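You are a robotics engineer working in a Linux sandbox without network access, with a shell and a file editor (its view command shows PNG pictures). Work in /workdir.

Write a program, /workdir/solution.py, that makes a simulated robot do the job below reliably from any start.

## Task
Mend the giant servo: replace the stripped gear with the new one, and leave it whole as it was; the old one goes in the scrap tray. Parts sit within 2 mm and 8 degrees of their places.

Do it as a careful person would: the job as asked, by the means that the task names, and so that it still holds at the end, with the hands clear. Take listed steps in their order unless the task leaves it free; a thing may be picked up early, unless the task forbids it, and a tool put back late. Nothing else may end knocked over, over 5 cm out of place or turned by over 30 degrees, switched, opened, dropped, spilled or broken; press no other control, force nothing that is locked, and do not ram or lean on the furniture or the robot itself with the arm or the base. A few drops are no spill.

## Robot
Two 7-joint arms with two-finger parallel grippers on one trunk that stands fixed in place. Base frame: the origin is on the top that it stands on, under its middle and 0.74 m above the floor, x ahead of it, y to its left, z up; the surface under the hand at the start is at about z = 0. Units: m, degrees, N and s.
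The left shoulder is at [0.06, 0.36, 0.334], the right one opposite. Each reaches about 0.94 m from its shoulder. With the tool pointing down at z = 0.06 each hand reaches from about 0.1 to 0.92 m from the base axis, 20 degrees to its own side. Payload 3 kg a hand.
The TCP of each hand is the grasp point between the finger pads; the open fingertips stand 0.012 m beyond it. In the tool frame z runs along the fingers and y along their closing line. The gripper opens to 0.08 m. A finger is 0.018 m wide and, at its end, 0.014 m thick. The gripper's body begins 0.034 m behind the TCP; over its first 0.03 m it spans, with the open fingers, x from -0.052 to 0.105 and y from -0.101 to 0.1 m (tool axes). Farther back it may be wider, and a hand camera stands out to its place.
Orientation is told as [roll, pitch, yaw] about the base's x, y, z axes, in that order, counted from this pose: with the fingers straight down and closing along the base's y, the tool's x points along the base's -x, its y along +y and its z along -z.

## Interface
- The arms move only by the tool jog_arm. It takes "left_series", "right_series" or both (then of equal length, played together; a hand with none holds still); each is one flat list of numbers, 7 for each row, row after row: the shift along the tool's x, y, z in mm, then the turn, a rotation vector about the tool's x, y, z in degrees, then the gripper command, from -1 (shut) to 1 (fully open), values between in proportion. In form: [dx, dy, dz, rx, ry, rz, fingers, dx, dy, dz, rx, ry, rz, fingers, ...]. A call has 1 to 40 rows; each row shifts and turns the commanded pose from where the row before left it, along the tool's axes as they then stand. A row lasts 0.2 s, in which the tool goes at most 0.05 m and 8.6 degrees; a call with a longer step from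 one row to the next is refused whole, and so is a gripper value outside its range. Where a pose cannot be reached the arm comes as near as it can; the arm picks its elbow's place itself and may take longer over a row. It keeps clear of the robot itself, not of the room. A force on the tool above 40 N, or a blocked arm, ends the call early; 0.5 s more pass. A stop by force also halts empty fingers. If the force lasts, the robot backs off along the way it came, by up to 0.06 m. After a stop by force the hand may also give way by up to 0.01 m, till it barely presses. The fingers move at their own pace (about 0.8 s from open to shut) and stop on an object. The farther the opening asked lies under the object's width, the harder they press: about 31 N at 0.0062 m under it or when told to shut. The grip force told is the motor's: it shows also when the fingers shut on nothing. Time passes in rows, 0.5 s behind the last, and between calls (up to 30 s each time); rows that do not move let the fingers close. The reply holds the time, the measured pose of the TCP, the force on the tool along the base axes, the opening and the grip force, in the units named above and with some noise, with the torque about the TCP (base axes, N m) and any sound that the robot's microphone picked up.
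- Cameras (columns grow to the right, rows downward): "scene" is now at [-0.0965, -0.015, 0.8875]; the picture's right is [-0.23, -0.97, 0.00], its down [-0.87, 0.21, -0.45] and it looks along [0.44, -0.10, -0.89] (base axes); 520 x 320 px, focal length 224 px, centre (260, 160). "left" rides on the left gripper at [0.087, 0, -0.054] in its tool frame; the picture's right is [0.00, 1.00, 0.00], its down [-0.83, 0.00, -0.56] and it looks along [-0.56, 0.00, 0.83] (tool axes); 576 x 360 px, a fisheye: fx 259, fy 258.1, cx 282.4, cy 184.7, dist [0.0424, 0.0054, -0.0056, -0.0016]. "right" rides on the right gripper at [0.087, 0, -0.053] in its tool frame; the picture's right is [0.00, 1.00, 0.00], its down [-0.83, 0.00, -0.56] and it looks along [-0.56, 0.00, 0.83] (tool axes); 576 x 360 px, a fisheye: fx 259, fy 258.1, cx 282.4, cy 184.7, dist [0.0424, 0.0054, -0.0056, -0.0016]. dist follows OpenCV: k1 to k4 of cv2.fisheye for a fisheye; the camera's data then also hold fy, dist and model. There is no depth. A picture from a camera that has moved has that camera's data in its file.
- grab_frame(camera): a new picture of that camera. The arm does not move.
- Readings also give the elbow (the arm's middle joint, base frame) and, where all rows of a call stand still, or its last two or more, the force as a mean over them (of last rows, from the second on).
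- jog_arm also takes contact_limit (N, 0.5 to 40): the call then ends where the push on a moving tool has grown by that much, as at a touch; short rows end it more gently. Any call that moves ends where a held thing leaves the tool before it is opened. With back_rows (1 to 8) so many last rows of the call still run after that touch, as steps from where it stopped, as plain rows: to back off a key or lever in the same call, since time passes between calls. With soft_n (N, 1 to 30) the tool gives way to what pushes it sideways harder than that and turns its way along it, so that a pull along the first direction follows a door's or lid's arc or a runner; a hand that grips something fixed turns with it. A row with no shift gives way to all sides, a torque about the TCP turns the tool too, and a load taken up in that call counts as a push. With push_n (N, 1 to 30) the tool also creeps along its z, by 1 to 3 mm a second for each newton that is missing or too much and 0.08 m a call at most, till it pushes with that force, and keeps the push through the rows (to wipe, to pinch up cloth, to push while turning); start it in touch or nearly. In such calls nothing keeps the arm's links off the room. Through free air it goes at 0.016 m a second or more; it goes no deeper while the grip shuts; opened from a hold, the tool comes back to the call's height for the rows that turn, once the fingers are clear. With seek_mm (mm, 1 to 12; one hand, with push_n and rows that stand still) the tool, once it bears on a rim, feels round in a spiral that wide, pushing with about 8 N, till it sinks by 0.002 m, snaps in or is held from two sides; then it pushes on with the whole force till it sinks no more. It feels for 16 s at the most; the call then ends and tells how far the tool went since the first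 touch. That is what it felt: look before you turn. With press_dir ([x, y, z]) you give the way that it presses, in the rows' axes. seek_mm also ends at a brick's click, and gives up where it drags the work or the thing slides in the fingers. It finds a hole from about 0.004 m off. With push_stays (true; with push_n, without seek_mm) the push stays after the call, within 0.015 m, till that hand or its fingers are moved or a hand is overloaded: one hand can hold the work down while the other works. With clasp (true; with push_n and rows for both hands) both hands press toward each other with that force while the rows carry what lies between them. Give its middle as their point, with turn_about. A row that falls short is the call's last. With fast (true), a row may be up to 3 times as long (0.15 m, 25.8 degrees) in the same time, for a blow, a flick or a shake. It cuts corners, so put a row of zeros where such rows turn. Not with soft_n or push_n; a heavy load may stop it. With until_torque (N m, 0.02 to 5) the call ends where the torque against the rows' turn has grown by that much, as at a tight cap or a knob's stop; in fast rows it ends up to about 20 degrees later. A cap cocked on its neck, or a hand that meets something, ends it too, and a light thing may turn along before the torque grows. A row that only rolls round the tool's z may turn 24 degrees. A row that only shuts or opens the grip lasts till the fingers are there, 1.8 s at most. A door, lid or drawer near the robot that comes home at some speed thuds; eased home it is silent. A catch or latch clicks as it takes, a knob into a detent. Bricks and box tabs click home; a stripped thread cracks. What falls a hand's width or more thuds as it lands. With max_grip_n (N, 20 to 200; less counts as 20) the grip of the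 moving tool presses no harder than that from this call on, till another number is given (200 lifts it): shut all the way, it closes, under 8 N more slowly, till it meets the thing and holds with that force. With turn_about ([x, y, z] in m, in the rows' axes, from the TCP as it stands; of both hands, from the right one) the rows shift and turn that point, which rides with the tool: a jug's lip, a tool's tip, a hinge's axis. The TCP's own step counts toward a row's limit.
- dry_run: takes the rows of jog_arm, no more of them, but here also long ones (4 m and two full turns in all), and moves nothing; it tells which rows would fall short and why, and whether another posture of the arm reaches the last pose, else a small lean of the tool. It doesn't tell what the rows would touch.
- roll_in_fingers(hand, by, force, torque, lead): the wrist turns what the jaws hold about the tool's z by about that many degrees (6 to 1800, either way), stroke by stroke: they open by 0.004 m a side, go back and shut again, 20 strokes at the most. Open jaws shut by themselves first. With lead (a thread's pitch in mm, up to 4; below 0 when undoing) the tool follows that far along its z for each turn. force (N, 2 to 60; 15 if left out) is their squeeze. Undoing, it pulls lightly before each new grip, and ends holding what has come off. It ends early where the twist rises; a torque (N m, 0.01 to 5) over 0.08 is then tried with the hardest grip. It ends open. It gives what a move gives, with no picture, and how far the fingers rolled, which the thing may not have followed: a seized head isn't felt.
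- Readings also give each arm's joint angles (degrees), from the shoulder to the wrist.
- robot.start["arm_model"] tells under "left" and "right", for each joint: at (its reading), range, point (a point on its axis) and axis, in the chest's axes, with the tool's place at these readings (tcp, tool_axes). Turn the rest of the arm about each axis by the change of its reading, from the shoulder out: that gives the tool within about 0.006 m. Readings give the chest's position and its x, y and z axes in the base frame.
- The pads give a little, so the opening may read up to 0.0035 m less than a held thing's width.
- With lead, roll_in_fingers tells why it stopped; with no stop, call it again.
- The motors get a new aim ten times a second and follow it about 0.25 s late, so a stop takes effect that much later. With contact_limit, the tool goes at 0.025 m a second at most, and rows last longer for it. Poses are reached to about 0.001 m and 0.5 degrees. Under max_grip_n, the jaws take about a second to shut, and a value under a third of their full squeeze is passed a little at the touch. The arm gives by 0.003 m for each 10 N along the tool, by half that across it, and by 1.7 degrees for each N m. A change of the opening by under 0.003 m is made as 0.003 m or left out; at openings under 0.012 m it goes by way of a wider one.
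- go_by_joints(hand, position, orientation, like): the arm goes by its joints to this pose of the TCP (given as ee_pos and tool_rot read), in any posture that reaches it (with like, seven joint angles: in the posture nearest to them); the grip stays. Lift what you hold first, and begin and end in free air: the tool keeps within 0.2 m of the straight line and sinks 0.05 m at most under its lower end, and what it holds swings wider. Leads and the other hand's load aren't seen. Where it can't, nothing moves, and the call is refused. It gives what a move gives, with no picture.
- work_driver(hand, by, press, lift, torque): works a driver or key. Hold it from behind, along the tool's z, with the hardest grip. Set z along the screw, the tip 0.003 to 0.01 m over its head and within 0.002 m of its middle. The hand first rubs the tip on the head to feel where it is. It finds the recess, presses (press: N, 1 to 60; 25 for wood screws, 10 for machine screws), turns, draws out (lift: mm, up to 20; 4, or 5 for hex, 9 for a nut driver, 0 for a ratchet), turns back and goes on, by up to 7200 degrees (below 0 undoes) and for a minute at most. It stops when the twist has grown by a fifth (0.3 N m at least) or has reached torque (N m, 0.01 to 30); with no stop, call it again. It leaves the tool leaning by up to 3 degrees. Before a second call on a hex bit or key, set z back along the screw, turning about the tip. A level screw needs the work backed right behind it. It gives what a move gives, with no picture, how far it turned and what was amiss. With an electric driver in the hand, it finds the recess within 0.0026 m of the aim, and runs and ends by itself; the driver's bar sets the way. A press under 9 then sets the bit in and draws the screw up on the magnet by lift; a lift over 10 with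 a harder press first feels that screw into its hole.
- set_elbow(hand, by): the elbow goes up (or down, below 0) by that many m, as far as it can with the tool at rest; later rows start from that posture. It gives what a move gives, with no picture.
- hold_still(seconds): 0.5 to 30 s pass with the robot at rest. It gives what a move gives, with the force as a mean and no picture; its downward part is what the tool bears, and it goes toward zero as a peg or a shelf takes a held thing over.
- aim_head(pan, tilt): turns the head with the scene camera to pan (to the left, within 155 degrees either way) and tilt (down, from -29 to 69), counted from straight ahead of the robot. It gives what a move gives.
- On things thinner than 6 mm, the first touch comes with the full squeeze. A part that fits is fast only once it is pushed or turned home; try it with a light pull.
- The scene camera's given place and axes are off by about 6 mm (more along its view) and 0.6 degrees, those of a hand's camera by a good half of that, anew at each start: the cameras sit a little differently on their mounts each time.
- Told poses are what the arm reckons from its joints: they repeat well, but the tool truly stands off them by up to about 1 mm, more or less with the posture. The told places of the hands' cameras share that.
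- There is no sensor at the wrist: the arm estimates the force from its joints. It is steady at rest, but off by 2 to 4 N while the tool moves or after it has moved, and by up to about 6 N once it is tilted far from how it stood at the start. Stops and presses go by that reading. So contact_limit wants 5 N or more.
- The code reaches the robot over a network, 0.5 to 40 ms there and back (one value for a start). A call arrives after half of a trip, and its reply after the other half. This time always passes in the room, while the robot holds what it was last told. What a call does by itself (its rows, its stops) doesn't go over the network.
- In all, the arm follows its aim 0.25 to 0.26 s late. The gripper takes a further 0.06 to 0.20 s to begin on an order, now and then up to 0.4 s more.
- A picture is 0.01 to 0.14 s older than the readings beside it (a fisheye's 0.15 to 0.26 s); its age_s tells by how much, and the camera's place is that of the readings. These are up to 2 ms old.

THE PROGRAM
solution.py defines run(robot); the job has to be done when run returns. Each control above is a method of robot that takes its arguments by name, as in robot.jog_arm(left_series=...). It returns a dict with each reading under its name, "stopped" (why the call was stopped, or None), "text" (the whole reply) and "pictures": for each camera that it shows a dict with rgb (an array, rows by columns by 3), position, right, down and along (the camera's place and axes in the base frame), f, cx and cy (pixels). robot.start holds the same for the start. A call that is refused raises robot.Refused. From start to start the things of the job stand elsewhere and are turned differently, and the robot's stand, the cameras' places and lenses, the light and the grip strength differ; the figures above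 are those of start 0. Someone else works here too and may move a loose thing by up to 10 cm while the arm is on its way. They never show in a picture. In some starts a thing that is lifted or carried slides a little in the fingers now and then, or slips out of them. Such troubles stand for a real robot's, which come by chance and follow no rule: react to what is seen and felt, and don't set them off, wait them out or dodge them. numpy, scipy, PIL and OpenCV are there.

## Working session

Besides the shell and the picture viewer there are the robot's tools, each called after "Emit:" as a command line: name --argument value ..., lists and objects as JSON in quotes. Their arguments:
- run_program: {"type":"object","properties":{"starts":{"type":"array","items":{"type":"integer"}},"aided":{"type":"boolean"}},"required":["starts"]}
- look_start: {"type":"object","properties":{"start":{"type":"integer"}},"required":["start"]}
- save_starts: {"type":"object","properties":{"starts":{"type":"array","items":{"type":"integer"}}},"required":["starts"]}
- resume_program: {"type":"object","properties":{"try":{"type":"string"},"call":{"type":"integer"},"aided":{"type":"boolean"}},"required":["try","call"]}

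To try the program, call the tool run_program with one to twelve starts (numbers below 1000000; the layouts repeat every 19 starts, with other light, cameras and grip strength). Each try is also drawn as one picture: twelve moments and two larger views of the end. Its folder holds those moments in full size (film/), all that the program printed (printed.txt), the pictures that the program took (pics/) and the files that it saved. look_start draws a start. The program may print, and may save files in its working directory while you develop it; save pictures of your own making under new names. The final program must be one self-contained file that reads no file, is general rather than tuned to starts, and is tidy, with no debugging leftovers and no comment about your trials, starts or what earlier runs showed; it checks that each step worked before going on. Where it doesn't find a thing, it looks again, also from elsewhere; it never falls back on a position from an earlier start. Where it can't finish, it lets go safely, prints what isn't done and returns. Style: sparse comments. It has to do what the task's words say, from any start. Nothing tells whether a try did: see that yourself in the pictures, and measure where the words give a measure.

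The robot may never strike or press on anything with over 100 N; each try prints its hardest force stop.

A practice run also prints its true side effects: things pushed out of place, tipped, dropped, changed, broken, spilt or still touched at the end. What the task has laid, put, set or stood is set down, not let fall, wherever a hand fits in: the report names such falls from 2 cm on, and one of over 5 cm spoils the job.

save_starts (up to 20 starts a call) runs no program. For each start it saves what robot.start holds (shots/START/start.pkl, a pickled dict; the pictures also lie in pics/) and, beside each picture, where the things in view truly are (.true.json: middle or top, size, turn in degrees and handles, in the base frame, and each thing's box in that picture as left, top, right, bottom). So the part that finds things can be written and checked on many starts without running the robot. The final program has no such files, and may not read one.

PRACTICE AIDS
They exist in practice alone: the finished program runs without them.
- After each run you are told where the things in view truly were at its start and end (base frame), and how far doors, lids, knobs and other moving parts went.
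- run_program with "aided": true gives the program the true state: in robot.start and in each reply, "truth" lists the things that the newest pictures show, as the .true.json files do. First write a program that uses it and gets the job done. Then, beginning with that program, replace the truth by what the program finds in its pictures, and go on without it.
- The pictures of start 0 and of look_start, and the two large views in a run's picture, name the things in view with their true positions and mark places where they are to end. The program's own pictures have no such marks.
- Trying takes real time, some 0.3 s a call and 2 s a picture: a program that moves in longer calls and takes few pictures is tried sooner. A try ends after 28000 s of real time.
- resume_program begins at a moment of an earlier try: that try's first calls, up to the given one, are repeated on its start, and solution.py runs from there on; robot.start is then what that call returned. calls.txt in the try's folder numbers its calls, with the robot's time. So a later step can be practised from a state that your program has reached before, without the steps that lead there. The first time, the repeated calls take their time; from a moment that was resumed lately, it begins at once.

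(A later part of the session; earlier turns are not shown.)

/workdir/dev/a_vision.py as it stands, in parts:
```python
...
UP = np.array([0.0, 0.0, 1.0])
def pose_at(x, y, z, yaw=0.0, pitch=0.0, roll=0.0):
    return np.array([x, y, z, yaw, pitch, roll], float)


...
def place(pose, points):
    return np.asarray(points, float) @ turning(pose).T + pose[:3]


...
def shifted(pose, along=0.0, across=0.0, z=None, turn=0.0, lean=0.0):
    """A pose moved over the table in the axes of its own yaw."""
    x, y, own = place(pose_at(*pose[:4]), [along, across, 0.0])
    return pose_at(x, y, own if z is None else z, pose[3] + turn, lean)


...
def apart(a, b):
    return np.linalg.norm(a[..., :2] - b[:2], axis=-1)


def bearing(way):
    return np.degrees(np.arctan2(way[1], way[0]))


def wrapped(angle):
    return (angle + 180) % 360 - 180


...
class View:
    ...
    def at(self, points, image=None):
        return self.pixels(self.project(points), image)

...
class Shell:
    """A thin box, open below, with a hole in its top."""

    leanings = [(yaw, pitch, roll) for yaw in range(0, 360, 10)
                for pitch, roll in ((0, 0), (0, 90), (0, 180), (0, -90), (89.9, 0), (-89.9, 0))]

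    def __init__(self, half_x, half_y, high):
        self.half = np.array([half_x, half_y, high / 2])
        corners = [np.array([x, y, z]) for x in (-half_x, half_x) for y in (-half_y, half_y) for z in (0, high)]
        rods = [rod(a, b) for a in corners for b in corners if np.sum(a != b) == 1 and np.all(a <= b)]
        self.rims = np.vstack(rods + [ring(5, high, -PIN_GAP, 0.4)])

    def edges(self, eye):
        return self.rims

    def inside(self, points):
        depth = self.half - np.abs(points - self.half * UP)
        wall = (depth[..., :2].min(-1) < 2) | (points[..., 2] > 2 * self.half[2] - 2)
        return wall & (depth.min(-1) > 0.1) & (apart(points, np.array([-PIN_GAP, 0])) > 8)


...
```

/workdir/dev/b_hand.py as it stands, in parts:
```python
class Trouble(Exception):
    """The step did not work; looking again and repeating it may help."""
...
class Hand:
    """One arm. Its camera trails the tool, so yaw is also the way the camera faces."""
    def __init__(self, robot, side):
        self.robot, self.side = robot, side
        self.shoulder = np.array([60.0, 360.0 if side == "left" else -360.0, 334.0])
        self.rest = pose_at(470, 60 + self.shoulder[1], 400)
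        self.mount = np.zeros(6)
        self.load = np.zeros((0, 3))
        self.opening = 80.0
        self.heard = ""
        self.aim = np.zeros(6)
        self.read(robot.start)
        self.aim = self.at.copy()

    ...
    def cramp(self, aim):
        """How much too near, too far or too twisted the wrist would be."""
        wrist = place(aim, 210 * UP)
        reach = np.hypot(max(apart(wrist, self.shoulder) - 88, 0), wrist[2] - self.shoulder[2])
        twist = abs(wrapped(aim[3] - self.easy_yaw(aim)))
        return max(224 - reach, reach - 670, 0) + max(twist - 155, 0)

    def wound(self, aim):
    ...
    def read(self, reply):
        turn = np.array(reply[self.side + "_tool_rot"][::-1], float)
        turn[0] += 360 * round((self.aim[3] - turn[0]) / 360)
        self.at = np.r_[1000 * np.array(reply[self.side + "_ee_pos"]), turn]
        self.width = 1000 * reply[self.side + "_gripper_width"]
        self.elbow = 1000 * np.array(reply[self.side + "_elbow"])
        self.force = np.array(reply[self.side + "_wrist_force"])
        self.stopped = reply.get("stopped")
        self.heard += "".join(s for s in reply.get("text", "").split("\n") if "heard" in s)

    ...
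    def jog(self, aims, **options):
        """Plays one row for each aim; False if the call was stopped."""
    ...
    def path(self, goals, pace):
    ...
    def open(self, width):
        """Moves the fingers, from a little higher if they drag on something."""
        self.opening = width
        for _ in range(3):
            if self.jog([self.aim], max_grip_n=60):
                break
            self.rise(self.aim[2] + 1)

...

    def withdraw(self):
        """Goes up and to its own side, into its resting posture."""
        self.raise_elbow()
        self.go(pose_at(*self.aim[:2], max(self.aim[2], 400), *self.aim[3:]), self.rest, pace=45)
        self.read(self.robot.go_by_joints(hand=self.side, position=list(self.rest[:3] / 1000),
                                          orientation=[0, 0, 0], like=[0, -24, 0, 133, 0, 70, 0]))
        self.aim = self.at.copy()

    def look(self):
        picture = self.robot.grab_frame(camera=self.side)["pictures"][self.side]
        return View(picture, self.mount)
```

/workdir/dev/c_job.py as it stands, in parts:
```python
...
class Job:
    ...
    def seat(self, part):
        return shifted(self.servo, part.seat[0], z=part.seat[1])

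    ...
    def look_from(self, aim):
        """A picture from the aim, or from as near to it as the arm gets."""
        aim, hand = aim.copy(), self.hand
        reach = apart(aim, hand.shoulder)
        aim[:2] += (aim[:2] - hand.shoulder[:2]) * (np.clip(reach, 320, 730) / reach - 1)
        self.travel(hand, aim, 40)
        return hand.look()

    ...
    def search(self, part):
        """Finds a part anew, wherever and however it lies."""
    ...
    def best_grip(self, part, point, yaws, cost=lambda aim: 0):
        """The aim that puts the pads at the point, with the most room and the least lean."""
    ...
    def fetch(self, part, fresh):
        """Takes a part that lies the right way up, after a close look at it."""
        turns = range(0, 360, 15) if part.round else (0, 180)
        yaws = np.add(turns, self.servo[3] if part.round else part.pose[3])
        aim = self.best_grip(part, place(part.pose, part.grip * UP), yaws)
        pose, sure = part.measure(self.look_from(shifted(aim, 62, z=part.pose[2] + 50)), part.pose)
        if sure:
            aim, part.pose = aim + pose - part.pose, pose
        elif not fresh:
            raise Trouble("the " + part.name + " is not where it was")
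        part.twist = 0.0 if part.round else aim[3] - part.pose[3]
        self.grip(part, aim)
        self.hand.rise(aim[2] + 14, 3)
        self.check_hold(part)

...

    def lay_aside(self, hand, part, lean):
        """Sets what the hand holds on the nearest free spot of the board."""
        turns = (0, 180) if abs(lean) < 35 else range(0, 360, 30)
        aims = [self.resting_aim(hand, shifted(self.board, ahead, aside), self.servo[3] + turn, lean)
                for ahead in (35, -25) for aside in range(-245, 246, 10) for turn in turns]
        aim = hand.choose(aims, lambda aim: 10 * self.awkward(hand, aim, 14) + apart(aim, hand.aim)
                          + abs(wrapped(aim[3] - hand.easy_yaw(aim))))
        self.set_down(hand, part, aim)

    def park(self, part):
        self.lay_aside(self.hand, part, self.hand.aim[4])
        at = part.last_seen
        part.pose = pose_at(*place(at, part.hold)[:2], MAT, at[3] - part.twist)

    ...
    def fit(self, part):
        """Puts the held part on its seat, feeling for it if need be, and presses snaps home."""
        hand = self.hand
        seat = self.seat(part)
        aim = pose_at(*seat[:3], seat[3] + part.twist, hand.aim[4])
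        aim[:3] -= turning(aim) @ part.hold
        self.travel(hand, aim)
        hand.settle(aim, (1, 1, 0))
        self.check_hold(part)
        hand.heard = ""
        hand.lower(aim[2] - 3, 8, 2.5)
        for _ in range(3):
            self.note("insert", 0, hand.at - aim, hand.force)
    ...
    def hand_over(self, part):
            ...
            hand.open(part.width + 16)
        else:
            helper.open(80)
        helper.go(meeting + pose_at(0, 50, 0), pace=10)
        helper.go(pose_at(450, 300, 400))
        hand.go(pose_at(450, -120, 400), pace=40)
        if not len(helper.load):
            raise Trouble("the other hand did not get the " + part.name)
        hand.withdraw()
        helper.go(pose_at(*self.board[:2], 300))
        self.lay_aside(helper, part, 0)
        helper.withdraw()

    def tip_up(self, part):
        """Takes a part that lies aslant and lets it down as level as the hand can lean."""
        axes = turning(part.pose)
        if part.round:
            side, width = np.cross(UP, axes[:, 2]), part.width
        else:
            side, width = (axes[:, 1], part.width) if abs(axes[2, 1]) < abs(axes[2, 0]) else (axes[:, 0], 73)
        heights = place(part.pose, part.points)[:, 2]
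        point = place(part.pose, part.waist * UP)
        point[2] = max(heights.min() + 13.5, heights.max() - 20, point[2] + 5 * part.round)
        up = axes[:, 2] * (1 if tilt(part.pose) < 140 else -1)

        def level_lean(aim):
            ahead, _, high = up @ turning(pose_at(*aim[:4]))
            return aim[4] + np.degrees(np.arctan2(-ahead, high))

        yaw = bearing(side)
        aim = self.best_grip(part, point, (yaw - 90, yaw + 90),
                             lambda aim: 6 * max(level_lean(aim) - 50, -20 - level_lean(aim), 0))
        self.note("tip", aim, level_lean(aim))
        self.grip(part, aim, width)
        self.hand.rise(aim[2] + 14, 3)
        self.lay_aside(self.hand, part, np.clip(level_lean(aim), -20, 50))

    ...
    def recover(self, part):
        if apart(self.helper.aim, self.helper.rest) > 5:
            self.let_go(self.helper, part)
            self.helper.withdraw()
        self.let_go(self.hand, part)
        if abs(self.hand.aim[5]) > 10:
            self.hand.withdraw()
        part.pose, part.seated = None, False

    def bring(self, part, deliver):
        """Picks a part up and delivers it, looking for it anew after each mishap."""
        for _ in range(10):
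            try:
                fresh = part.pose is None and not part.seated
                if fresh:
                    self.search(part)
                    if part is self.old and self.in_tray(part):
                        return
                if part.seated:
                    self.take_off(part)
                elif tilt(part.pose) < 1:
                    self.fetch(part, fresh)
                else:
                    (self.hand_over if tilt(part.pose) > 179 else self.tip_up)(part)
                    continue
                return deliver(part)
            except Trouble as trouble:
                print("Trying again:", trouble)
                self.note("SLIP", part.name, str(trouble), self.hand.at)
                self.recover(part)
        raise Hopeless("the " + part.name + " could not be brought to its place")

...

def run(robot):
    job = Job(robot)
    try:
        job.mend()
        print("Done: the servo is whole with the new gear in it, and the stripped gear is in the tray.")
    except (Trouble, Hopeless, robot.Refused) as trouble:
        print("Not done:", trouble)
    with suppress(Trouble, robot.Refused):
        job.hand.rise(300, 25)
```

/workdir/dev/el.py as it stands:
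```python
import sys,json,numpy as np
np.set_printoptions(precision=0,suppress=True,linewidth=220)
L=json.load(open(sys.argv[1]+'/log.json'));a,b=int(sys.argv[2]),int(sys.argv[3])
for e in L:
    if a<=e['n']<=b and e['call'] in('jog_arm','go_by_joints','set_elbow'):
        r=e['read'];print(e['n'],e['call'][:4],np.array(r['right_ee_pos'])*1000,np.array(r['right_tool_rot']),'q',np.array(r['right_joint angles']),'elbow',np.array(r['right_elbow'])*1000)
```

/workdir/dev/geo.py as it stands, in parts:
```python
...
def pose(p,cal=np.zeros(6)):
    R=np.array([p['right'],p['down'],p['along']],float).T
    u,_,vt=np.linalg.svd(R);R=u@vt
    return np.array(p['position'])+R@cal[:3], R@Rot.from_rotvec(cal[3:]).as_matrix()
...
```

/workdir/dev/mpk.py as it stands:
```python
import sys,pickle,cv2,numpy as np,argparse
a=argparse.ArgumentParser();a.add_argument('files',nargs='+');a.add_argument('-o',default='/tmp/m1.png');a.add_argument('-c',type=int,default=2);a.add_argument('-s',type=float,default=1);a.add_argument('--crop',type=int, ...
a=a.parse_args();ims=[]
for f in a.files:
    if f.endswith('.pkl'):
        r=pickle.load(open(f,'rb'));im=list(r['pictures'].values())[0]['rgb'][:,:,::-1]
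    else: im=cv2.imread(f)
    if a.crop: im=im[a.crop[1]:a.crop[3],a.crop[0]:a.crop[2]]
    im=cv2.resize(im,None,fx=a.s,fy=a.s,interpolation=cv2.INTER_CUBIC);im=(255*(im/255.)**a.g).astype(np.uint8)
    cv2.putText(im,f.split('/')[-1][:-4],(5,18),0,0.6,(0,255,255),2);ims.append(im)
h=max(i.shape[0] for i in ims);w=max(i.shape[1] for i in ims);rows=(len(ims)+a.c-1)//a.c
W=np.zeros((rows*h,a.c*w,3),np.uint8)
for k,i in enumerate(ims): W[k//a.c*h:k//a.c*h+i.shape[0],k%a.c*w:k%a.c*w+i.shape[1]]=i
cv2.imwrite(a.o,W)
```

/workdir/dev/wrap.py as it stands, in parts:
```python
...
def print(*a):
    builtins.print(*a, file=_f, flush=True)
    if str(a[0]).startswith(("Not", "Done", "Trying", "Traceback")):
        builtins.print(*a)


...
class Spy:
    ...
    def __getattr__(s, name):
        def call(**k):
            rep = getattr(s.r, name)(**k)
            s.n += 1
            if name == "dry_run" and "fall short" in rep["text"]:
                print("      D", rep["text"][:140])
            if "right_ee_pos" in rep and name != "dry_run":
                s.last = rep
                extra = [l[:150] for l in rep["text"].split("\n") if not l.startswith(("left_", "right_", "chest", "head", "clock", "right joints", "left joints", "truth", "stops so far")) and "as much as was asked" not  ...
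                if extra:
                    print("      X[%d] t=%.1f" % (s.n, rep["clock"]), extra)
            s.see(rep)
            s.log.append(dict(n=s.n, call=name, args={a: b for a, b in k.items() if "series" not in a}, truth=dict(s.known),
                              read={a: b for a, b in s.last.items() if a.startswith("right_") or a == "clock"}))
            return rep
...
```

```bash
cd /workdir; python3 dev/el.py runs/027_start8 186 368 | awk '{k=$0; sub(/^[0-9]+ /,"",k); if (k!=p) print; p=k}' | cut -c1-150 | head -110; python3 dev/mpk.py runs/027_start8/pics/{190,192,194,196}_right.png -c 2 -s 1.3 2>/dev/null || ls runs/027_start8/pics | tail -30
```

```text
186 jog_ [335.   5. 147.] [-0.  0. 90.] q [ 63.   4. -10. 146.   1.  30. -38.] elbow [ 119. -275.  644.]
187 jog_ [334.   5. 147.] [-0.  0. 91.] q [ 63.   4. -10. 146.   1.  30. -38.] elbow [ 119. -275.  644.]
188 jog_ [335.   4. 177.] [-0.  0. 91.] q [ 63.  -0. -10. 145.  -0.  35. -37.] elbow [ 109. -296.  651.]
189 jog_ [299. 116. 320.] [ 0. -0.  0.] q [ 64.  -2.  -0. 123.   0.  59.  63.] elbow [  92. -296.  653.]
191 jog_ [310. -12. 122.] [ -0.   0. -21.] q [ 57.   4.  -3. 151.   0.  25.  75.] elbow [ 120. -274.  643.]
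193 jog_ [310. -12. 121.] [ 0.  0. 99.] q [ 47.   4.   7. 151.  -1.  25. -44.] elbow [ 124. -276.  643.]
195 jog_ [309. -12. 122.] [   0.    0. -141.] q [  38.    4.   16.  151.   -3.   24. -162.] elbow [ 127. -280.  643.]
198 jog_ [306. -16.  84.] [ -0. -20. 154.] q [  36.   12.   15.  147.   34.   30. -134.] elbow [ 165. -258.  626.]
199 jog_ [306. -16.  40.] [ -0. -20. 154.] q [  35.   20.   16.  145.   36.   24. -137.] elbow [ 197. -235.  603.]
200 jog_ [306. -16.  40.] [  0. -20. 154.] q [  35.   20.   16.  145.   36.   24. -137.] elbow [ 197. -235.  603.]
201 jog_ [306. -16.  54.] [ -0. -20. 154.] q [  35.   18.   16.  146.   35.   26. -136.] elbow [ 187. -243.  611.]
204 jog_ [345.   2.  79.] [   2.   50. -117.] q [ -40.   62.   66.  148. -164.   34.  -84.] elbow [ 336. -491.  451.]
205 jog_ [344.   4.  92.] [   2.   50. -117.] q [ -40.   61.   68.  148. -162.   33.  -84.] elbow [ 331. -490.  462.]
207 jog_ [343.   4.  85.] [   2.   50. -117.] q [ -40.   62.   67.  148. -163.   33.  -85.] elbow [ 334. -491.  454.]
208 jog_ [342.   5.  87.] [   2.   50. -117.] q [ -40.   62.   67.  148. -163.   33.  -85.] elbow [ 334. -490.  456.]
210 jog_ [343.  17.  85.] [   2.   50. -117.] q [ -38.   62.   67.  147. -162.   34.  -85.] elbow [ 340. -480.  451.]
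211 jog_ [343.  17. 100.] [   2.   50. -117.] q [ -39.   60.   69.  147. -159.   33.  -85.] elbow [ 333. -482.  465.]
214 jog_ [344.  18.  79.] [   1.   50. -117.] q [ -37.   64.   66.  146. -163.   35.  -85.] elbow [ 344. -481.  442.]
216 jog_ [344.  18. 130.] [   1.   50. -117.] q [ -42.   57.   74.  148. -155.   31.  -86.] elbow [ 321. -486.  486.]
217 jog_ [299. 116. 320.] [0. 0. 0.] q [-25.  33.  98. 121. -36.  68.  89.] elbow [ 244. -354.  604.]
218 set_ [299. 116. 321.] [0. 0. 0.] q [-38.   9. 103. 122. -10.  60.  70.] elbow [ 134. -316.  649.]
220 jog_ [351.  36. 122.] [  0.  -0. -21.] q [-65. -24. 122. 137.  37.  35.  49.] elbow [  52. -177.  604.]
221 set_ [352.  37. 122.] [  0.  -0. -21.] q [-85. -16. 141. 138.  19.  30.  61.] elbow [  99. -208.  620.]
222 set_ [352.  37. 122.] [  0.  -0. -21.] q [-85. -16. 141. 138.  20.  30.  61.] elbow [  99. -208.  620.]
226 jog_ [352.  37. 122.] [ 0.  0. 99.] q [-86. -16. 142. 138.  20.  31. -59.] elbow [ 101. -209.  621.]
227 set_ [352.  37. 122.] [ 0.  0. 99.] q [-86. -16. 142. 138.  20.  31. -59.] elbow [ 101. -209.  621.]
232 jog_ [352.  37. 122.] [   0.    0. -141.] q [ -89.  -15.  144.  139.   18.   30. -178.] elbow [ 105. -212.  622.]
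233 set_ [352.  37. 122.] [   0.    0. -141.] q [ -89.  -15.  144.  139.   18.   30. -178.] elbow [ 105. -212.  621.]
239 jog_ [353.  35.  67.] [  0.  -0. 150.] q [ -81.  -28.  139.  136.   41.   29. -126.] elbow [  80. -149.  583.]
240 set_ [353.  35.  67.] [  0.  -0. 150.] q [-103.  -22.  159.  138.   20.   23. -111.] elbow [ 131. -181.  598.]
241 set_ [353.  35.  67.] [  0.  -0. 150.] q [-103.  -22.  159.  138.   20.   23. -112.] elbow [ 131. -181.  598.]
244 jog_ [353.  35.  67.] [  0.  -0. 150.] q [-103.  -22.  159.  138.   20.   23. -112.] elbow [ 131. -181.  598.]
245 jog_ [354.  35.  67.] [  0.  -0. 150.] q [-100.  -23.  157.  137.   23.   24. -113.] elbow [ 126. -178.  597.]
246 jog_ [354.  35.  67.] [  0.  -0. 150.] q [ -98.  -23.  155.  137.   24.   24. -114.] elbow [ 123. -175.  596.]
247 jog_ [353.  35.  43.] [  0.  -0. 150.] q [ -89.  -30.  148.  135.   40.   25. -125.] elbow [ 100. -142.  574.]
248 jog_ [353.  35.  43.] [  0.  -0. 150.] q [ -88.  -30.  146.  135.   41.   25. -126.] elbow [  97. -140.  572.]
249 jog_ [353.  35.  43.] [  0.  -0. 150.] q [ -88.  -30.  146.  135.   41.   25. -126.] elbow [  97. -140.  573.]
250 jog_ [353.  34.  43.] [  0.  -0. 150.] q [ -88.  -30.  146.  135.   41.   25. -126.] elbow [  97. -140.  573.]
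251 jog_ [353.  35.  43.] [  0.  -0. 150.] q [ -88.  -30.  146.  135.   41.   25. -126.] elbow [  97. -140.  573.]
252 jog_ [353.  34.  56.] [  0.  -0. 150.] q [ -86.  -28.  144.  136.   39.   26. -125.] elbow [  93. -148.  581.]
253 jog_ [ 450. -120.  401.] [0. 0. 0.] q [-104.   24.  141.  127.  -15.   72.   44.] elbow [  94. -439.  649.]
254 set_ [ 450. -120.  401.] [0. 0. 0.] q [-114.   21.  149.  127.  -11.   71.   41.] elbow [  79. -421.  654.]
258 jog_ [450.  50. 400.] [90. 60. -0.] q [-72.  22. 110. 137. 104.  48.   8.] elbow [ 163. -426.  637.]
267 jog_ [450.  50. 401.] [90. 60. -0.] q [-72.  22. 110. 137. 104.  48.   8.] elbow [ 163. -427.  637.]
268 jog_ [450.  50. 401.] [90. 60. -0.] q [-72.  22. 110. 137. 104.  48.   8.] elbow [ 163. -426.  637.]
269 jog_ [450.  50. 401.] [90. 60. -0.] q [-72.  22. 110. 137. 104.  48.   8.] elbow [ 163. -427.  637.]
271 jog_ [ 451. -120.  401.] [0. 0. 0.] q [-107.   23.  144.  127.  -14.   72.   43.] elbow [  89. -433.  651.]
272 set_ [ 451. -120.  401.] [0. 0. 0.] q [-116.   21.  151.  127.  -10.   71.   40.] elbow [  77. -417.  655.]
276 jog_ [ 459. -201.  400.] [-0.  0.  0.] q [-117.   29.  145.  132.  -17.   73.   36.] elbow [  60. -465.  643.]
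277 jog_ [ 459. -201.  400.] [-0.  0.  0.] q [-117.   29.  144.  132.  -17.   73.   36.] elbow [  61. -465.  643.]
285 set_ [ 459. -201.  400.] [-0.  0.  0.] q [-117.   29.  144.  132.  -17.   73.   36.] elbow [  61. -465.  643.]
289 jog_ [ 459. -201.  400.] [-0.  0.  0.] q [-117.   29.  144.  132.  -17.   73.   36.] elbow [  61. -466.  643.]
290 go_b [ 459. -201.  400.] [-0.  0.  0.] q [-117.   29.  144.  132.  -17.   73.   36.] elbow [  61. -466.  643.]
291 jog_ [ 459. -201.  399.] [-0.  0.  0.] q [-117.   29.  144.  132.  -17.   73.   36.] elbow [  61. -466.  643.]
292 jog_ [ 459. -201.  430.] [-0.  0.  0.] q [-116.   30.  145.  128.  -17.   78.   36.] elbow [  61. -469.  642.]
293 jog_ [299. 116. 320.] [-0.  0.  0.] q [-76.   2. 140. 122.  -2.  60.  64.] elbow [ 100. -298.  652.]
295 jog_ [349. 264. 122.] [  0.   0. -10.] q [-84. -46. 143.  93.  33.  53.  56.] elbow [ 82. -83. 506.]
296 set_ [350. 264. 122.] [  0.   0. -10.] q [-96. -41. 158.  94.  20.  49.  64.] elbow [119. -99. 522.]
297 set_ [350. 264. 122.] [  0.   0. -10.] q [-96. -41. 158.  94.  20.  49.  64.] elbow [119. -99. 521.]
301 jog_ [350. 264. 122.] [  0.   0. 110.] q [-83. -47. 141.  92.  34.  54. -64.] elbow [ 78. -81. 503.]
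302 set_ [350. 264. 122.] [  0.   0. 110.] q [-94. -42. 156.  93.  21.  50. -57.] elbow [115. -97. 520.]
307 jog_ [349. 264. 122.] [   0.    0. -130.] q [ -86.  -45.  146.   93.   30.   52. -182.] elbow [ 90. -86. 510.]
308 set_ [349. 264. 122.] [   0.    0. -130.] q [ -91.  -43.  151.   93.   25.   50. -179.] elbow [103. -92. 516.]
309 set_ [349. 264. 122.] [   0.    0. -130.] q [ -99.  -40.  162.   94.   16.   49. -174.] elbow [ 128. -103.  524.]
312 jog_ [338. 315.  68.] [ 0.  0. 91.] q [-80. -65. 132.  77.  50.  60. -46.] elbow [ 64. -45. 419.]
313 set_ [338. 315.  67.] [ 0.  0. 91.] q [-94. -55. 156.  79.  25.  52. -36.] elbow [117. -61. 454.]
314 set_ [338. 315.  67.] [ 0.  0. 91.] q [-99. -53. 163.  79.  18.  50. -32.] elbow [133. -68. 460.]
316 jog_ [345. 270.  68.] [ 0.  0. 91.] q [-95. -48. 157.  91.  24.  46. -39.] elbow [115. -78. 489.]
317 set_ [345. 270.  67.] [ 0.  0. 91.] q [-100.  -46.  164.   92.   17.   44.  -35.] elbow [134. -85. 494.]
318 jog_ [345. 270.  34.] [ 0.  0. 91.] q [-86. -56. 146.  89.  39.  48. -46.] elbow [ 87. -57. 454.]
319 jog_ [346. 270.  34.] [ 0.  0. 91.] q [-85. -57. 145.  88.  40.  48. -47.] elbow [ 83. -56. 451.]
320 jog_ [345. 270.  32.] [ 0.  0. 91.] q [-85. -57. 145.  88.  41.  48. -47.] elbow [ 83. -56. 450.]
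321 jog_ [346. 270.  33.] [ 0.  0. 91.] q [-85. -57. 145.  88.  40.  48. -47.] elbow [ 83. -56. 450.]
323 jog_ [345. 270.  48.] [ 0.  0. 91.] q [-85. -55. 144.  89.  40.  49. -47.] elbow [ 81. -59. 459.]
324 jog_ [273. 109. 149.] [  0.  -0. -90.] q [ -97.  -12.  163.  134.    6.   34. -208.] elbow [ 102. -221.  627.]
325 jog_ [274. 110. 149.] [  0.  -0. -90.] q [ -97.  -12.  163.  134.    6.   35. -208.] elbow [ 102. -220.  626.]
326 jog_ [274. 110. 149.] [  0.  -0. -90.] q [ -97.  -12.  163.  134.    6.   35. -208.] elbow [ 102. -221.  627.]
327 jog_ [272. 110. 112.] [  1.  -1. -90.] q [ -97.  -17.  163.  134.    8.   30. -210.] elbow [ 103. -195.  612.]
328 jog_ [273. 109.  99.] [  2.  -1. -90.] q [ -96.  -19.  163.  134.    8.   28. -209.] elbow [ 103. -185.  607.]
329 jog_ [274. 107.  90.] [  2.  -0. -91.] q [ -96.  -20.  163.  135.    9.   26. -209.] elbow [ 103. -181.  604.]
330 jog_ [274. 108.  89.] [  2.  -0. -91.] q [ -96.  -20.  163.  134.   10.   26. -210.] elbow [ 103. -179.  603.]
331 jog_ [274. 109.  87.] [  1.   0. -91.] q [ -97.  -21.  164.  134.   10.   26. -211.] elbow [ 106. -179.  602.]
332 jog_ [273. 109.  87.] [  2.  -0. -91.] q [ -96.  -21.  163.  135.    9.   25. -209.] elbow [ 103. -178.  602.]
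333 jog_ [273. 108. 107.] [  2.  -0. -91.] q [ -95.  -18.  162.  135.    8.   28. -208.] elbow [ 100. -191.  611.]
334 jog_ [274. 141. 145.] [-0. -0. 90.] q [-54. -31. 121. 126.  39.  44. -50.] elbow [   1. -158.  584.]
335 set_ [273. 140. 144.] [-0.  0. 90.] q [-78. -19. 145. 128.  18.  37. -36.] elbow [  70. -185.  610.]
341 jog_ [282.  65. 131.] [-0. -0. 90.] q [-76. -12. 140. 141.  16.  30. -39.] elbow [  79. -222.  629.]
343 jog_ [283.   5.  39.] [-0.  0. 90.] q [-83. -24. 150. 147.  43.  17. -63.] elbow [  78. -165.  595.]
344 set_ [283.   4.  39.] [-0.  0. 90.] q [-94. -21. 159. 148.  31.  14. -55.] elbow [ 103. -176.  601.]
348 jog_ [283.   4.  39.] [-0.  0. 90.] q [-94. -21. 159. 148.  31.  14. -55.] elbow [ 103. -176.  601.]
349 jog_ [282.   3.  39.] [-0.  0. 90.] q [-92. -22. 158. 148.  34.  14. -57.] elbow [  99. -175.  600.]
350 jog_ [282.   4.  39.] [-0.  0. 90.] q [-90. -22. 156. 147.  36.  15. -58.] elbow [  94. -172.  599.]
351 jog_ [283.   4.  29.] [-0.  0. 90.] q [-86. -25. 153. 146.  45.  16. -65.] elbow [  82. -157.  589.]
352 jog_ [283.   4.  29.] [-0.  0. 90.] q [-84. -26. 152. 146.  47.  16. -66.] elbow [  78. -155.  588.]
353 jog_ [283.   3.  29.] [-0.  0. 90.] q [-84. -26. 152. 146.  47.  16. -66.] elbow [  78. -155.  588.]
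354 jog_ [283.   4.  43.] [-0.  0. 90.] q [-78. -24. 146. 146.  46.  19. -65.] elbow [  67. -163.  595.]
355 jog_ [273.  90. 132.] [-0. -0. 90.] q [-61. -19. 128. 137.  27.  34. -45.] elbow [  44. -196.  616.]
356 set_ [273.  90. 132.] [-0. -0. 90.] q [-70. -16. 137. 137.  20.  32. -40.] elbow [  65. -205.  621.]
357 set_ [273.  90. 132.] [-0.  0. 90.] q [-93. -12. 159. 138.   8.  31. -32.] elbow [  98. -220.  627.]
358 jog_ [273.  90. 132.] [-0.  0. 90.] q [-93. -12. 159. 138.   8.  31. -32.] elbow [  98. -220.  627.]
359 jog_ [274.  89. 132.] [-0.  0. 90.] q [-93. -12. 158. 138.   9.  31. -32.] elbow [  98. -220.  627.]
360 jog_ [273.  90. 132.] [-0.  0. 90.] q [-90. -13. 156. 138.  10.  31. -33.] elbow [  94. -218.  626.]
361 jog_ [274.  91. 115.] [-0.  0. 90.] q [-75. -18. 142. 137.  22.  30. -41.] elbow [  68. -193.  614.]
362 jog_ [275.  91. 114.] [-0.  0. 90.] q [-75. -18. 142. 137.  22.  30. -42.] elbow [  67. -191.  613.]
363 jog_ [274.  91. 114.] [-0.  0. 90.] q [-75. -18. 142. 137.  22.  30. -42.] elbow [  67. -191.  614.]
364 jog_ [274.  90. 134.] [-0.  0. 90.] q [-72. -15. 139. 137.  19.  32. -39.] elbow [  69. -207.  623.]
365 jog_ [274. 140. 145.] [-0.  0. 90.] q [-72. -21. 140. 128.  22.  38. -38.] elbow [  60. -182.  608.]
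366 set_ [274. 140. 145.] [-0.  0. 90.] q [-89. -17. 156. 128.  11.  36. -32.] elbow [  91. -194.  614.]
368 jog_ [273. 140. 300.] [-0.  0. 90.] q [-69.  -2. 136. 122.   1.  57. -24.] elbow [  90. -276.  648.]
225_right.json
225_right.png
228_right.json
228_right.png
230_right.json
230_right.png
256_right.json
256_right.png
262_right.json
262_right.png
268_right.json
268_right.png
275_right.json
275_right.png
336_right.json
336_right.png
342_right.json
342_right.png
349_right.json
349_right.png
353_right.json
353_right.png
358_right.json
358_right.png
384_right.json
384_right.png
387_right.json
387_right.png
413_right.json
413_right.png
```

```bash
cd /workdir; python3 - <<'E'
s=open('dev/a_vision.py').read()
s=s.replace('''    leanings = [(yaw, pitch, roll) for yaw in range(0, 360, 10)
                for pitch, roll in ((0, 0), (0, 90), (0, 180), (0, -90), (89.9, 0), (-89.9, 0))]
''','''    leanings = [(yaw, pitch, roll) for yaw in range(0, 360, 12)
                for pitch, step in ((0, 18), (20, 90), (-20, 90), (89, 360), (-89, 360))
                for roll in range(0, 360, step)]
''')
open('dev/a_vision.py','w').write(s)
s=open('dev/b_hand.py').read()
s=s.replace('''        self.rest = pose_at(470, 60 + self.shoulder[1], 400)
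''','''        self.rest = pose_at(470, 420, 400) if side == "left" else pose_at(330, 60, 330)
''')
s=s.replace('''        """How much too near, too far or too twisted the wrist would be."""
''','''        """How much too near, too far, too twisted or too far bent back the wrist would be."""
''')
s=s.replace('''        return max(224 - reach, reach - 670, 0) + max(twist - 155, 0)
''','''        back = apart(aim, self.shoulder) - apart(wrist, self.shoulder)
        return max(224 - reach, reach - 670, 0) + max(twist - 140, 0) + max(back - 45, 0)
''')
s=s.replace('''        self.elbow = 1000''','''        self.joints = reply[self.side + "_joint angles"]
        self.elbow = 1000''')
i=s.index('    def withdraw(self):');j=s.index('    def look(self):')
s=s[:i]+'''    def withdraw(self):
        """Goes up to its resting place and into a plain posture."""
        self.go(pose_at(*self.aim[:2], max(self.aim[2], self.rest[2]), *self.aim[3:]), self.rest, pace=45)
        swing = float(bearing(self.rest[:3] - self.shoulder))
        self.read(self.robot.go_by_joints(hand=self.side, position=list(self.rest[:3] / 1000),
                                          orientation=[0, 0, 0], like=[swing, -10, 0, 130, 0, 65, swing]))
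        self.aim = self.at.copy()

    def untangle(self):
        if max(abs(self.joints[2]), abs(self.joints[4]), 4 * abs(self.aim[5])) > 80:
            self.withdraw()

'''+s[j:]
open('dev/b_hand.py','w').write(s)
s=open('dev/c_job.py').read()
s=s.replace('''        aim, hand = aim.copy(), self.hand
''','''        aim, hand = aim.copy(), self.hand
        hand.untangle()
''')
s=s.replace('''        if abs(self.hand.aim[5]) > 10:
            self.hand.withdraw()
''','')
s=s.replace('''        hand.withdraw()
        helper.go(pose_at(*self.board[:2], 300))
''','''        helper.go(shifted(self.board, 0, 120, z=300))
''')
s=s.replace('''    def lay_aside(self, hand, part, lean):''','''    def lay_aside(self, hand, part, lean, turns=(0, 180)):''')
s=s.replace('''        turns = (0, 180) if abs(lean) < 35 else range(0, 360, 30)
''','')
s=s.replace('''    def park(self, part):
        self.lay_aside(self.hand, part, self.hand.aim[4])
''','''    def park(self, part, turns=(0, 180)):
        self.lay_aside(self.hand, part, self.hand.aim[4], turns)
''')
s=s.replace('''        aim = self.best_grip(part, place(part.pose, part.grip * UP), yaws)
''','''        aim = self.best_grip(part, place(part.pose, part.grip * UP), yaws,
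                             lambda aim: 0 if part.round else abs(wrapped(aim[3] - part.pose[3])) / 4)
''')
s=s.replace("part.twist = 0.0 if part.round else aim[3] - part.pose[3]","part.twist = 0.0 if part.round else wrapped(aim[3] - part.pose[3])")
s=s.replace('''                    self.fetch(part, fresh)
''','''                    self.fetch(part, fresh)
                    if abs(part.twist) > 90:
                        self.park(part, (90, 270))
                        continue
''')
s=s.replace("aim = pose_at(*seat[:3], seat[3] + part.twist, hand.aim[4])","aim = pose_at(*seat[:4], hand.aim[4])")
s=s.replace("np.clip(level_lean(aim), -20, 50))","np.clip(level_lean(aim), -10, 60))")
s=s.replace("max(level_lean(aim) - 50, -20 - level_lean(aim), 0)","max(level_lean(aim) - 60, -10 - level_lean(aim), 0)")
open('dev/c_job.py','w').write(s)
s=open('dev/wrap.py').read()
s=s.replace('''"truth", "stops so far"))''','''"truth", "stops so far", "hardest press"))''')
s=s.replace('''def run(robot):
    spy = Spy(robot)
''','''def run(robot):
    spy = Spy(robot)
    if "chaos" in globals():
        chaos(spy)
''')
s=s.replace('''    if str(a[0]).startswith(("Not", "Done", "Trying", "Traceback")):
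        builtins.print(*a)''','''    if str(a[0]).startswith(("Not", "Done", "Traceback")):
        builtins.print(*[str(v)[-300:] if str(a[0])[0] != "D" else "Done" for v in a])''')
open('dev/wrap.py','w').write(s)
E
cat > dev/x4.py <<'E'


def chaos(spy, salt=SALT, drops=3):
    """Practice only: lets carried parts fall, to exercise the recovery."""
    rng = np.random.default_rng(int(abs(spy.start["right_ee_pos"][0]) * 1e4) + salt)
    when = set(rng.choice(11, drops, replace=False).tolist())
    count = [0]
    plain = Hand.go

    def go(self, *goals, pace=25):
        if len(self.load) and self.side == "right" and len(goals) == 3 and self.width > 3 and goals[-1][2] < 300:
            count[0] += 1
            if count[0] - 1 in when:
                aims = self.path(goals, pace)
                self.jog(aims[:1 + rng.integers(len(aims))])
                print("CHAOS", spy.n, self.at)
                self.open(self.width + 3)
                self.open(0)
                raise Trouble("chaos")
        return plain(self, *goals, pace=pace)

    Hand.go = go
E
cat > dev/mkc.sh <<'E'
cd /workdir/dev; sed "s/SALT/$1/" x4.py > /tmp/x4.py; cat a_vision.py b_hand.py c_job.py /tmp/x4.py wrap.py > ../solution.py; python3 -m py_compile ../solution.py
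E
cat > dev/rc.py <<'E'
import sys,re
for d in sys.argv[1:]:
    print('==',d)
    for l in open(d+'/dev.txt'):
        l=l.strip()
        if re.search(r'CHAOS|SLIP|examined|\] tip|Not done|leant|out of reach|blocked|force on|Traceback|Error|^END| D right|^D ',l) and not l.startswith('Trying') and not re.match(r'\[[23]\d\] examined new',l) and not ('examined stripped' in l and re.search(r' 2[34]\.\d+\] \d',l)):
            l=re.sub(r'(\.\d)\d+',r'\1',l) if 'examined' not in l else l
            print('  ',re.sub(r' +',' ',l).replace('; the commanded pose is now the measured one','')[:24 if l.startswith('END') else 170])
E
sh dev/mk.sh
```

```text
1266 ../solution.py
```

Emit:
run_program --starts '[20,21]'

```text
start 20: the program ran to its end; ended at 315 s after 223 calls; force stops 0; side effects: none; picture: runs/028_start20/film.png
truly, at the start (base frame, m): new gear middle [0.255, -0.04, 0.03], turned -90.0 degrees; gear cover middle [0.275, 0.11, 0.083], turned -90.0 degrees; servo wheel middle [0.275, 0.091, 0.107], turned -90.0 degrees; scrap tray top [0.355, -0.14, 0.019], turned -90.0 degrees; giant servo leaflet middle [0.56, 0.11, 0.133], turned -90.0 degrees; club t-shirt middle [0.444, -0.365, 0.035], its own corners (two of the hem, then the upper outer ends) [[0.363, -0.36, 0.002], [0.439, -0.342, 0.001], [0.46, -0.463, 0.001], [0.383, -0.292, 0.003]], the middle of its top edge [0.536, -0.418, 0.002], 17% lying open; scrap tray middle [0.355, -0.14, 0.026], turned -90.0 degrees
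truly, at the end (base frame, m): gear cover middle [0.275, 0.11, 0.083], turned -90.0 degrees; servo wheel middle [0.275, 0.091, 0.107], turned -90.0 degrees; stripped gear middle [0.353, -0.141, 0.024], turned 179.0 degrees; scrap tray top [0.355, -0.138, 0.019], turned -90.0 degrees; giant servo middle [0.275, 0.11, 0.054], turned -90.0 degrees; servo board middle [0.315, 0.11, 0.015], turned -90.0 degrees; giant servo leaflet middle [0.56, 0.11, 0.133], turned -90.0 degrees; scrap tray middle [0.355, -0.138, 0.026], turned -90.0 degrees
Done

start 21: the program ran to its end; ended at 309 s after 214 calls; force stops 0; side effects: none; picture: runs/028_start21/film.png
truly, at the start (base frame, m): new gear middle [0.255, -0.04, 0.03], turned -90.0 degrees; gear cover middle [0.275, 0.11, 0.083], turned -90.0 degrees; servo wheel middle [0.275, 0.091, 0.107], turned -90.0 degrees; scrap tray top [0.355, -0.14, 0.019], turned -90.0 degrees; giant servo leaflet middle [0.573, -0.008, 0.133], turned -92.0 degrees; club t-shirt middle [0.444, -0.365, 0.035], its own corners (two of the hem, then the upper outer ends) [[0.363, -0.36, 0.002], [0.439, -0.342, 0.001], [0.46, -0.463, 0.001], [0.383, -0.292, 0.003]], the middle of its top edge [0.536, -0.418, 0.002], 17% lying open; scrap tray middle [0.355, -0.14, 0.026], turned -90.0 degrees; carbon arm middle [0.659, -0.585, 0.213], turned -176.0 degrees
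truly, at the end (base frame, m): new gear middle [0.275, 0.129, 0.079], turned -90.0 degrees; gear cover middle [0.275, 0.11, 0.083], turned -90.0 degrees; servo wheel middle [0.275, 0.091, 0.107], turned -90.0 degrees; stripped gear middle [0.355, -0.14, 0.024], turned 161.0 degrees; scrap tray top [0.355, -0.14, 0.019], turned -90.0 degrees; giant servo middle [0.275, 0.11, 0.054], turned -90.0 degrees; servo board middle [0.315, 0.11, 0.015], turned -90.0 degrees; giant servo leaflet middle [0.573, -0.008, 0.133], turned -92.0 degrees; scrap tray middle [0.355, -0.14, 0.026], turned -90.0 degrees
Done
```

```bash
cd /workdir; python3 dev/rc.py runs/028*; sh dev/mkc.sh 1
```

```text
== runs/028_start20
   END t=315 calls=223 {}
== runs/028_start21
   END t=308 calls=214 {}
```

Emit:
run_program --starts '[0,1,3,4,13,15]' --aided true

```text
start 0: the program ran to its end; ended at 1071 s after 459 calls; force stops 0; side effects: none; picture: runs/029_start0/film.png
truly, at the start (base frame, m): new gear middle [0.255, -0.14, 0.03], turned -90.0 degrees; output gear middle [0.275, -0.009, 0.096], turned -90.0 degrees; gear cover middle [0.275, 0.01, 0.083], turned -90.0 degrees; servo wheel middle [0.275, -0.009, 0.107], turned -90.0 degrees; scrap tray top [0.355, -0.24, 0.019], turned -90.0 degrees; giant servo leaflet middle [0.589, 0.096, 0.133], turned -86.0 degrees; club t-shirt middle [0.444, -0.465, 0.035], its own corners (two of the hem, then the upper outer ends) [[0.363, -0.461, 0.002], [0.439, -0.442, 0.001], [0.46, -0.563, 0.001], [0.383, -0.392, 0.003]], the middle of its top edge [0.535, -0.518, 0.002], 17% lying open; scrap tray middle [0.355, -0.24, 0.026], turned -90.0 degrees; carbon arm middle [0.658, -0.685, 0.213], turned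 -176.0 degrees
truly, at the end (base frame, m): new gear middle [0.255, -0.14, 0.03], turned -90.0 degrees; brass gear middle [0.273, 0.009, 0.084], turned -91.0 degrees; output gear middle [0.333, 0.081, 0.026], turned -90.0 degrees; gear cover middle [0.343, -0.11, 0.029], turned -90.0 degrees; servo wheel middle [0.283, -0.1, 0.022], turned -90.0 degrees; stripped gear middle [0.273, 0.028, 0.079], turned -91.0 degrees; scrap tray top [0.362, -0.24, 0.019], turned -89.0 degrees; scrap tray middle [0.362, -0.24, 0.026], turned -89.0 degrees; club t-shirt middle [0.444, -0.465, 0.035], its own corners (two of the hem, then the upper outer ends) [[0.363, -0.461, 0.002], [0.439, -0.442, 0.001], [0.46, -0.563, 0.001], [0.383, -0.392, 0.003]], the middle of its top edge [0.535, -0.518, 0.002], 17% lying open; giant servo middle [0.273, 0.009, 0.054], turned -92.0 degrees; servo board middle [0.315, 0.01, 0.015], turned -90.0 degrees
Not done: the output gear could not be brought to its place

start 1: the program ran to its end; ended at 1029 s after 425 calls; force stops 0; side effects: none; picture: runs/029_start1/film.png
truly, at the start (base frame, m): new gear middle [0.255, -0.04, 0.03], turned -90.0 degrees; gear cover middle [0.275, 0.11, 0.083], turned -90.0 degrees; servo wheel middle [0.275, 0.091, 0.107], turned -90.0 degrees; scrap tray top [0.355, -0.14, 0.019], turned -90.0 degrees; giant servo leaflet middle [0.56, 0.11, 0.133], turned -90.0 degrees; scrap tray middle [0.355, -0.14, 0.026], turned -90.0 degrees; giant servo middle [0.275, 0.11, 0.054], turned -90.0 degrees; servo board middle [0.315, 0.11, 0.015], turned -90.0 degrees; club t-shirt middle [0.444, -0.365, 0.035], its own corners (two of the hem, then the upper outer ends) [[0.363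, -0.36, 0.002], [0.439, -0.342, 0.001], [0.46, -0.463, 0.001], [0.383, -0.292, 0.003]], the middle of its top edge [0.536, -0.418, 0.002], 17% lying open
truly, at the end (base frame, m): new gear middle [0.255, -0.04, 0.03], turned -90.0 degrees; brass gear middle [0.274, 0.11, 0.084], turned -90.0 degrees; output gear middle [0.408, 0.005, 0.026], turned -81.0 degrees; gear cover middle [0.365, 0.09, 0.029], turned -177.0 degrees; servo wheel middle [0.342, 0.019, 0.022], turned -90.0 degrees; stripped gear middle [0.275, 0.129, 0.079], turned -90.0 degrees; scrap tray top [0.355, -0.14, 0.019], turned -90.0 degrees; scrap tray middle [0.355, -0.14, 0.026], turned -90.0 degrees; giant servo middle [0.275, 0.11, 0.054], turned -90.0 degrees; servo board middle [0.315, 0.11, 0.015], turned -90.0 degrees; giant servo leaflet middle [0.56, 0.11, 0.133], turned -90.0 degrees; club t-shirt middle [0.444, -0.365, 0.035], its own corners (two of the hem, then the upper outer ends) [[0.363, -0.36, 0.002], [0.439, -0.342, 0.001], [0.46, -0.463, 0.001], [0.383, -0.292, 0.003]], the middle of its top edge [0.536, -0.418, 0.002], 17% lying open
Not done: the output gear could not be brought to its place

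start 3: the program ran to its end; ended at 468 s after 317 calls; force stops 0; side effects: none; picture: runs/029_start3/film.png
truly, at the start (base frame, m): new gear middle [0.205, -0.09, 0.03], turned -90.0 degrees; gear cover middle [0.225, 0.06, 0.083], turned -90.0 degrees; servo wheel middle [0.225, 0.041, 0.107], turned -90.0 degrees; scrap tray top [0.305, -0.19, 0.019], turned -90.0 degrees; giant servo leaflet middle [0.54, 0.023, 0.133], turned -87.0 degrees; spares box leaflet middle [0.864, 0.62, 0.273], turned -90.0 degrees; scrap tray middle [0.305, -0.19, 0.026], turned -90.0 degrees; club t-shirt middle [0.394, -0.415, 0.035], its own corners (two of the hem, then the upper outer ends) [[0.313, -0.41, 0.002], [0.389, -0.392, 0.001], [0.41, -0.513, 0.001], [0.333, -0.342, 0.003]], the middle of its top edge [0.486, -0.468, 0.002], 17% lying open
truly, at the end (base frame, m): gear cover middle [0.225, 0.06, 0.083], turned -90.0 degrees; servo wheel middle [0.225, 0.041, 0.107], turned -93.0 degrees; stripped gear middle [0.31, -0.191, 0.024], turned -179.0 degrees; scrap tray top [0.31, -0.19, 0.019], turned -90.0 degrees; giant servo middle [0.225, 0.06, 0.054], turned -90.0 degrees; servo board middle [0.265, 0.06, 0.015], turned -90.0 degrees; giant servo leaflet middle [0.54, 0.023, 0.133], turned -87.0 degrees; scrap tray middle [0.31, -0.19, 0.026], turned -90.0 degrees
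Done

start 4: the program ran to its end; ended at 691 s after 388 calls; force stops 0; side effects: none; picture: runs/029_start4/film.png
truly, at the start (base frame, m): new gear middle [0.255, -0.04, 0.03], turned -90.0 degrees; gear cover middle [0.275, 0.11, 0.083], turned -90.0 degrees; servo wheel middle [0.275, 0.091, 0.107], turned -90.0 degrees; scrap tray top [0.355, -0.14, 0.019], turned -90.0 degrees; giant servo leaflet middle [0.596, 0.143, 0.133], turned -91.0 degrees; scrap tray middle [0.355, -0.14, 0.026], turned -90.0 degrees; club t-shirt middle [0.444, -0.365, 0.035], its own corners (two of the hem, then the upper outer ends) [[0.363, -0.361, 0.002], [0.439, -0.342, 0.001], [0.46, -0.463, 0.001], [0.383, -0.292, 0.003]], the middle of its top edge [0.535, -0.418, 0.002], 17% lying open; giant servo middle [0.275, 0.11, 0.054], turned -90.0 degrees; servo board middle [0.315, 0.11, 0.015], turned -90.0 degrees
truly, at the end (base frame, m): gear cover middle [0.275, 0.11, 0.083], turned -90.0 degrees; servo wheel middle [0.276, 0.091, 0.107], turned -89.0 degrees; stripped gear middle [0.355, -0.14, 0.024], turned 155.0 degrees; scrap tray top [0.355, -0.14, 0.019], turned -90.0 degrees; giant servo middle [0.275, 0.11, 0.054], turned -90.0 degrees; servo board middle [0.315, 0.11, 0.015], turned -90.0 degrees; giant servo leaflet middle [0.596, 0.143, 0.133], turned -91.0 degrees; scrap tray middle [0.355, -0.14, 0.026], turned -90.0 degrees
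Done

start 13: the program ran to its end; ended at 694 s after 384 calls; force stops 0; side effects: none; picture: runs/029_start13/film.png
truly, at the start (base frame, m): new gear middle [0.205, -0.04, 0.03], turned -90.0 degrees; gear cover middle [0.225, 0.11, 0.083], turned -90.0 degrees; servo wheel middle [0.225, 0.091, 0.107], turned -90.0 degrees; scrap tray top [0.305, -0.14, 0.019], turned -90.0 degrees; giant servo leaflet middle [0.529, 0.102, 0.133], turned -90.0 degrees; scrap tray middle [0.305, -0.14, 0.026], turned -90.0 degrees; club t-shirt middle [0.394, -0.365, 0.035], its own corners (two of the hem, then the upper outer ends) [[0.313, -0.361, 0.002], [0.389, -0.342, 0.001], [0.41, -0.463, 0.001], [0.333, -0.292, 0.003]], the middle of its top edge [0.485, -0.418, 0.002], 17% lying open
truly, at the end (base frame, m): new gear middle [0.216, 0.13, 0.079], turned -73.0 degrees; brass gear middle [0.282, 0.158, 0.029], turned 172.0 degrees; output gear middle [0.296, -0.034, 0.026], turned -90.0 degrees; gear cover middle [0.296, 0.207, 0.029], turned -90.0 degrees; servo wheel middle [0.296, 0.016, 0.022], turned -90.0 degrees; stripped gear middle [0.301, -0.139, 0.024], turned -180.0 degrees; scrap tray top [0.305, -0.14, 0.019], turned -90.0 degrees; giant servo middle [0.222, 0.113, 0.054], turned -72.0 degrees; servo board middle [0.265, 0.11, 0.015], turned -90.0 degrees; giant servo leaflet middle [0.529, 0.102, 0.133], turned -90.0 degrees; scrap tray middle [0.305, -0.14, 0.026], turned -90.0 degrees
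Not done: the brass gear could not be brought to its place

start 15: the program ran to its end; ended at 391 s after 256 calls; force stops 0; side effects: none; picture: runs/029_start15/film.png
truly, at the start (base frame, m): new gear middle [0.255, -0.04, 0.03], turned -90.0 degrees; gear cover middle [0.275, 0.11, 0.083], turned -90.0 degrees; servo wheel middle [0.275, 0.091, 0.107], turned -90.0 degrees; scrap tray top [0.355, -0.14, 0.019], turned -90.0 degrees; giant servo leaflet middle [0.594, 0.092, 0.133], turned -87.0 degrees; scrap tray middle [0.355, -0.14, 0.026], turned -90.0 degrees; giant servo middle [0.275, 0.11, 0.054], turned -90.0 degrees; servo board middle [0.315, 0.11, 0.015], turned -90.0 degrees; club t-shirt middle [0.444, -0.365, 0.035], its own corners (two of the hem, then the upper outer ends) [[0.363, -0.361, 0.002], [0.439, -0.342, 0.001], [0.46, -0.463, 0.001], [0.383, -0.292, 0.003]], the middle of its top edge [0.535, -0.418, 0.002], 17% lying open
truly, at the end (base frame, m): new gear middle [0.275, 0.129, 0.079], turned -90.0 degrees; gear cover middle [0.275, 0.11, 0.083], turned -90.0 degrees; servo wheel middle [0.275, 0.091, 0.107], turned -92.0 degrees; stripped gear middle [0.355, -0.14, 0.024], turned -179.0 degrees; scrap tray top [0.355, -0.14, 0.019], turned -90.0 degrees; giant servo middle [0.275, 0.11, 0.054], turned -90.0 degrees; servo board middle [0.315, 0.11, 0.015], turned -90.0 degrees; giant servo leaflet middle [0.594, 0.092, 0.133], turned -87.0 degrees; scrap tray middle [0.355, -0.14, 0.026], turned -90.0 degrees
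Done
```

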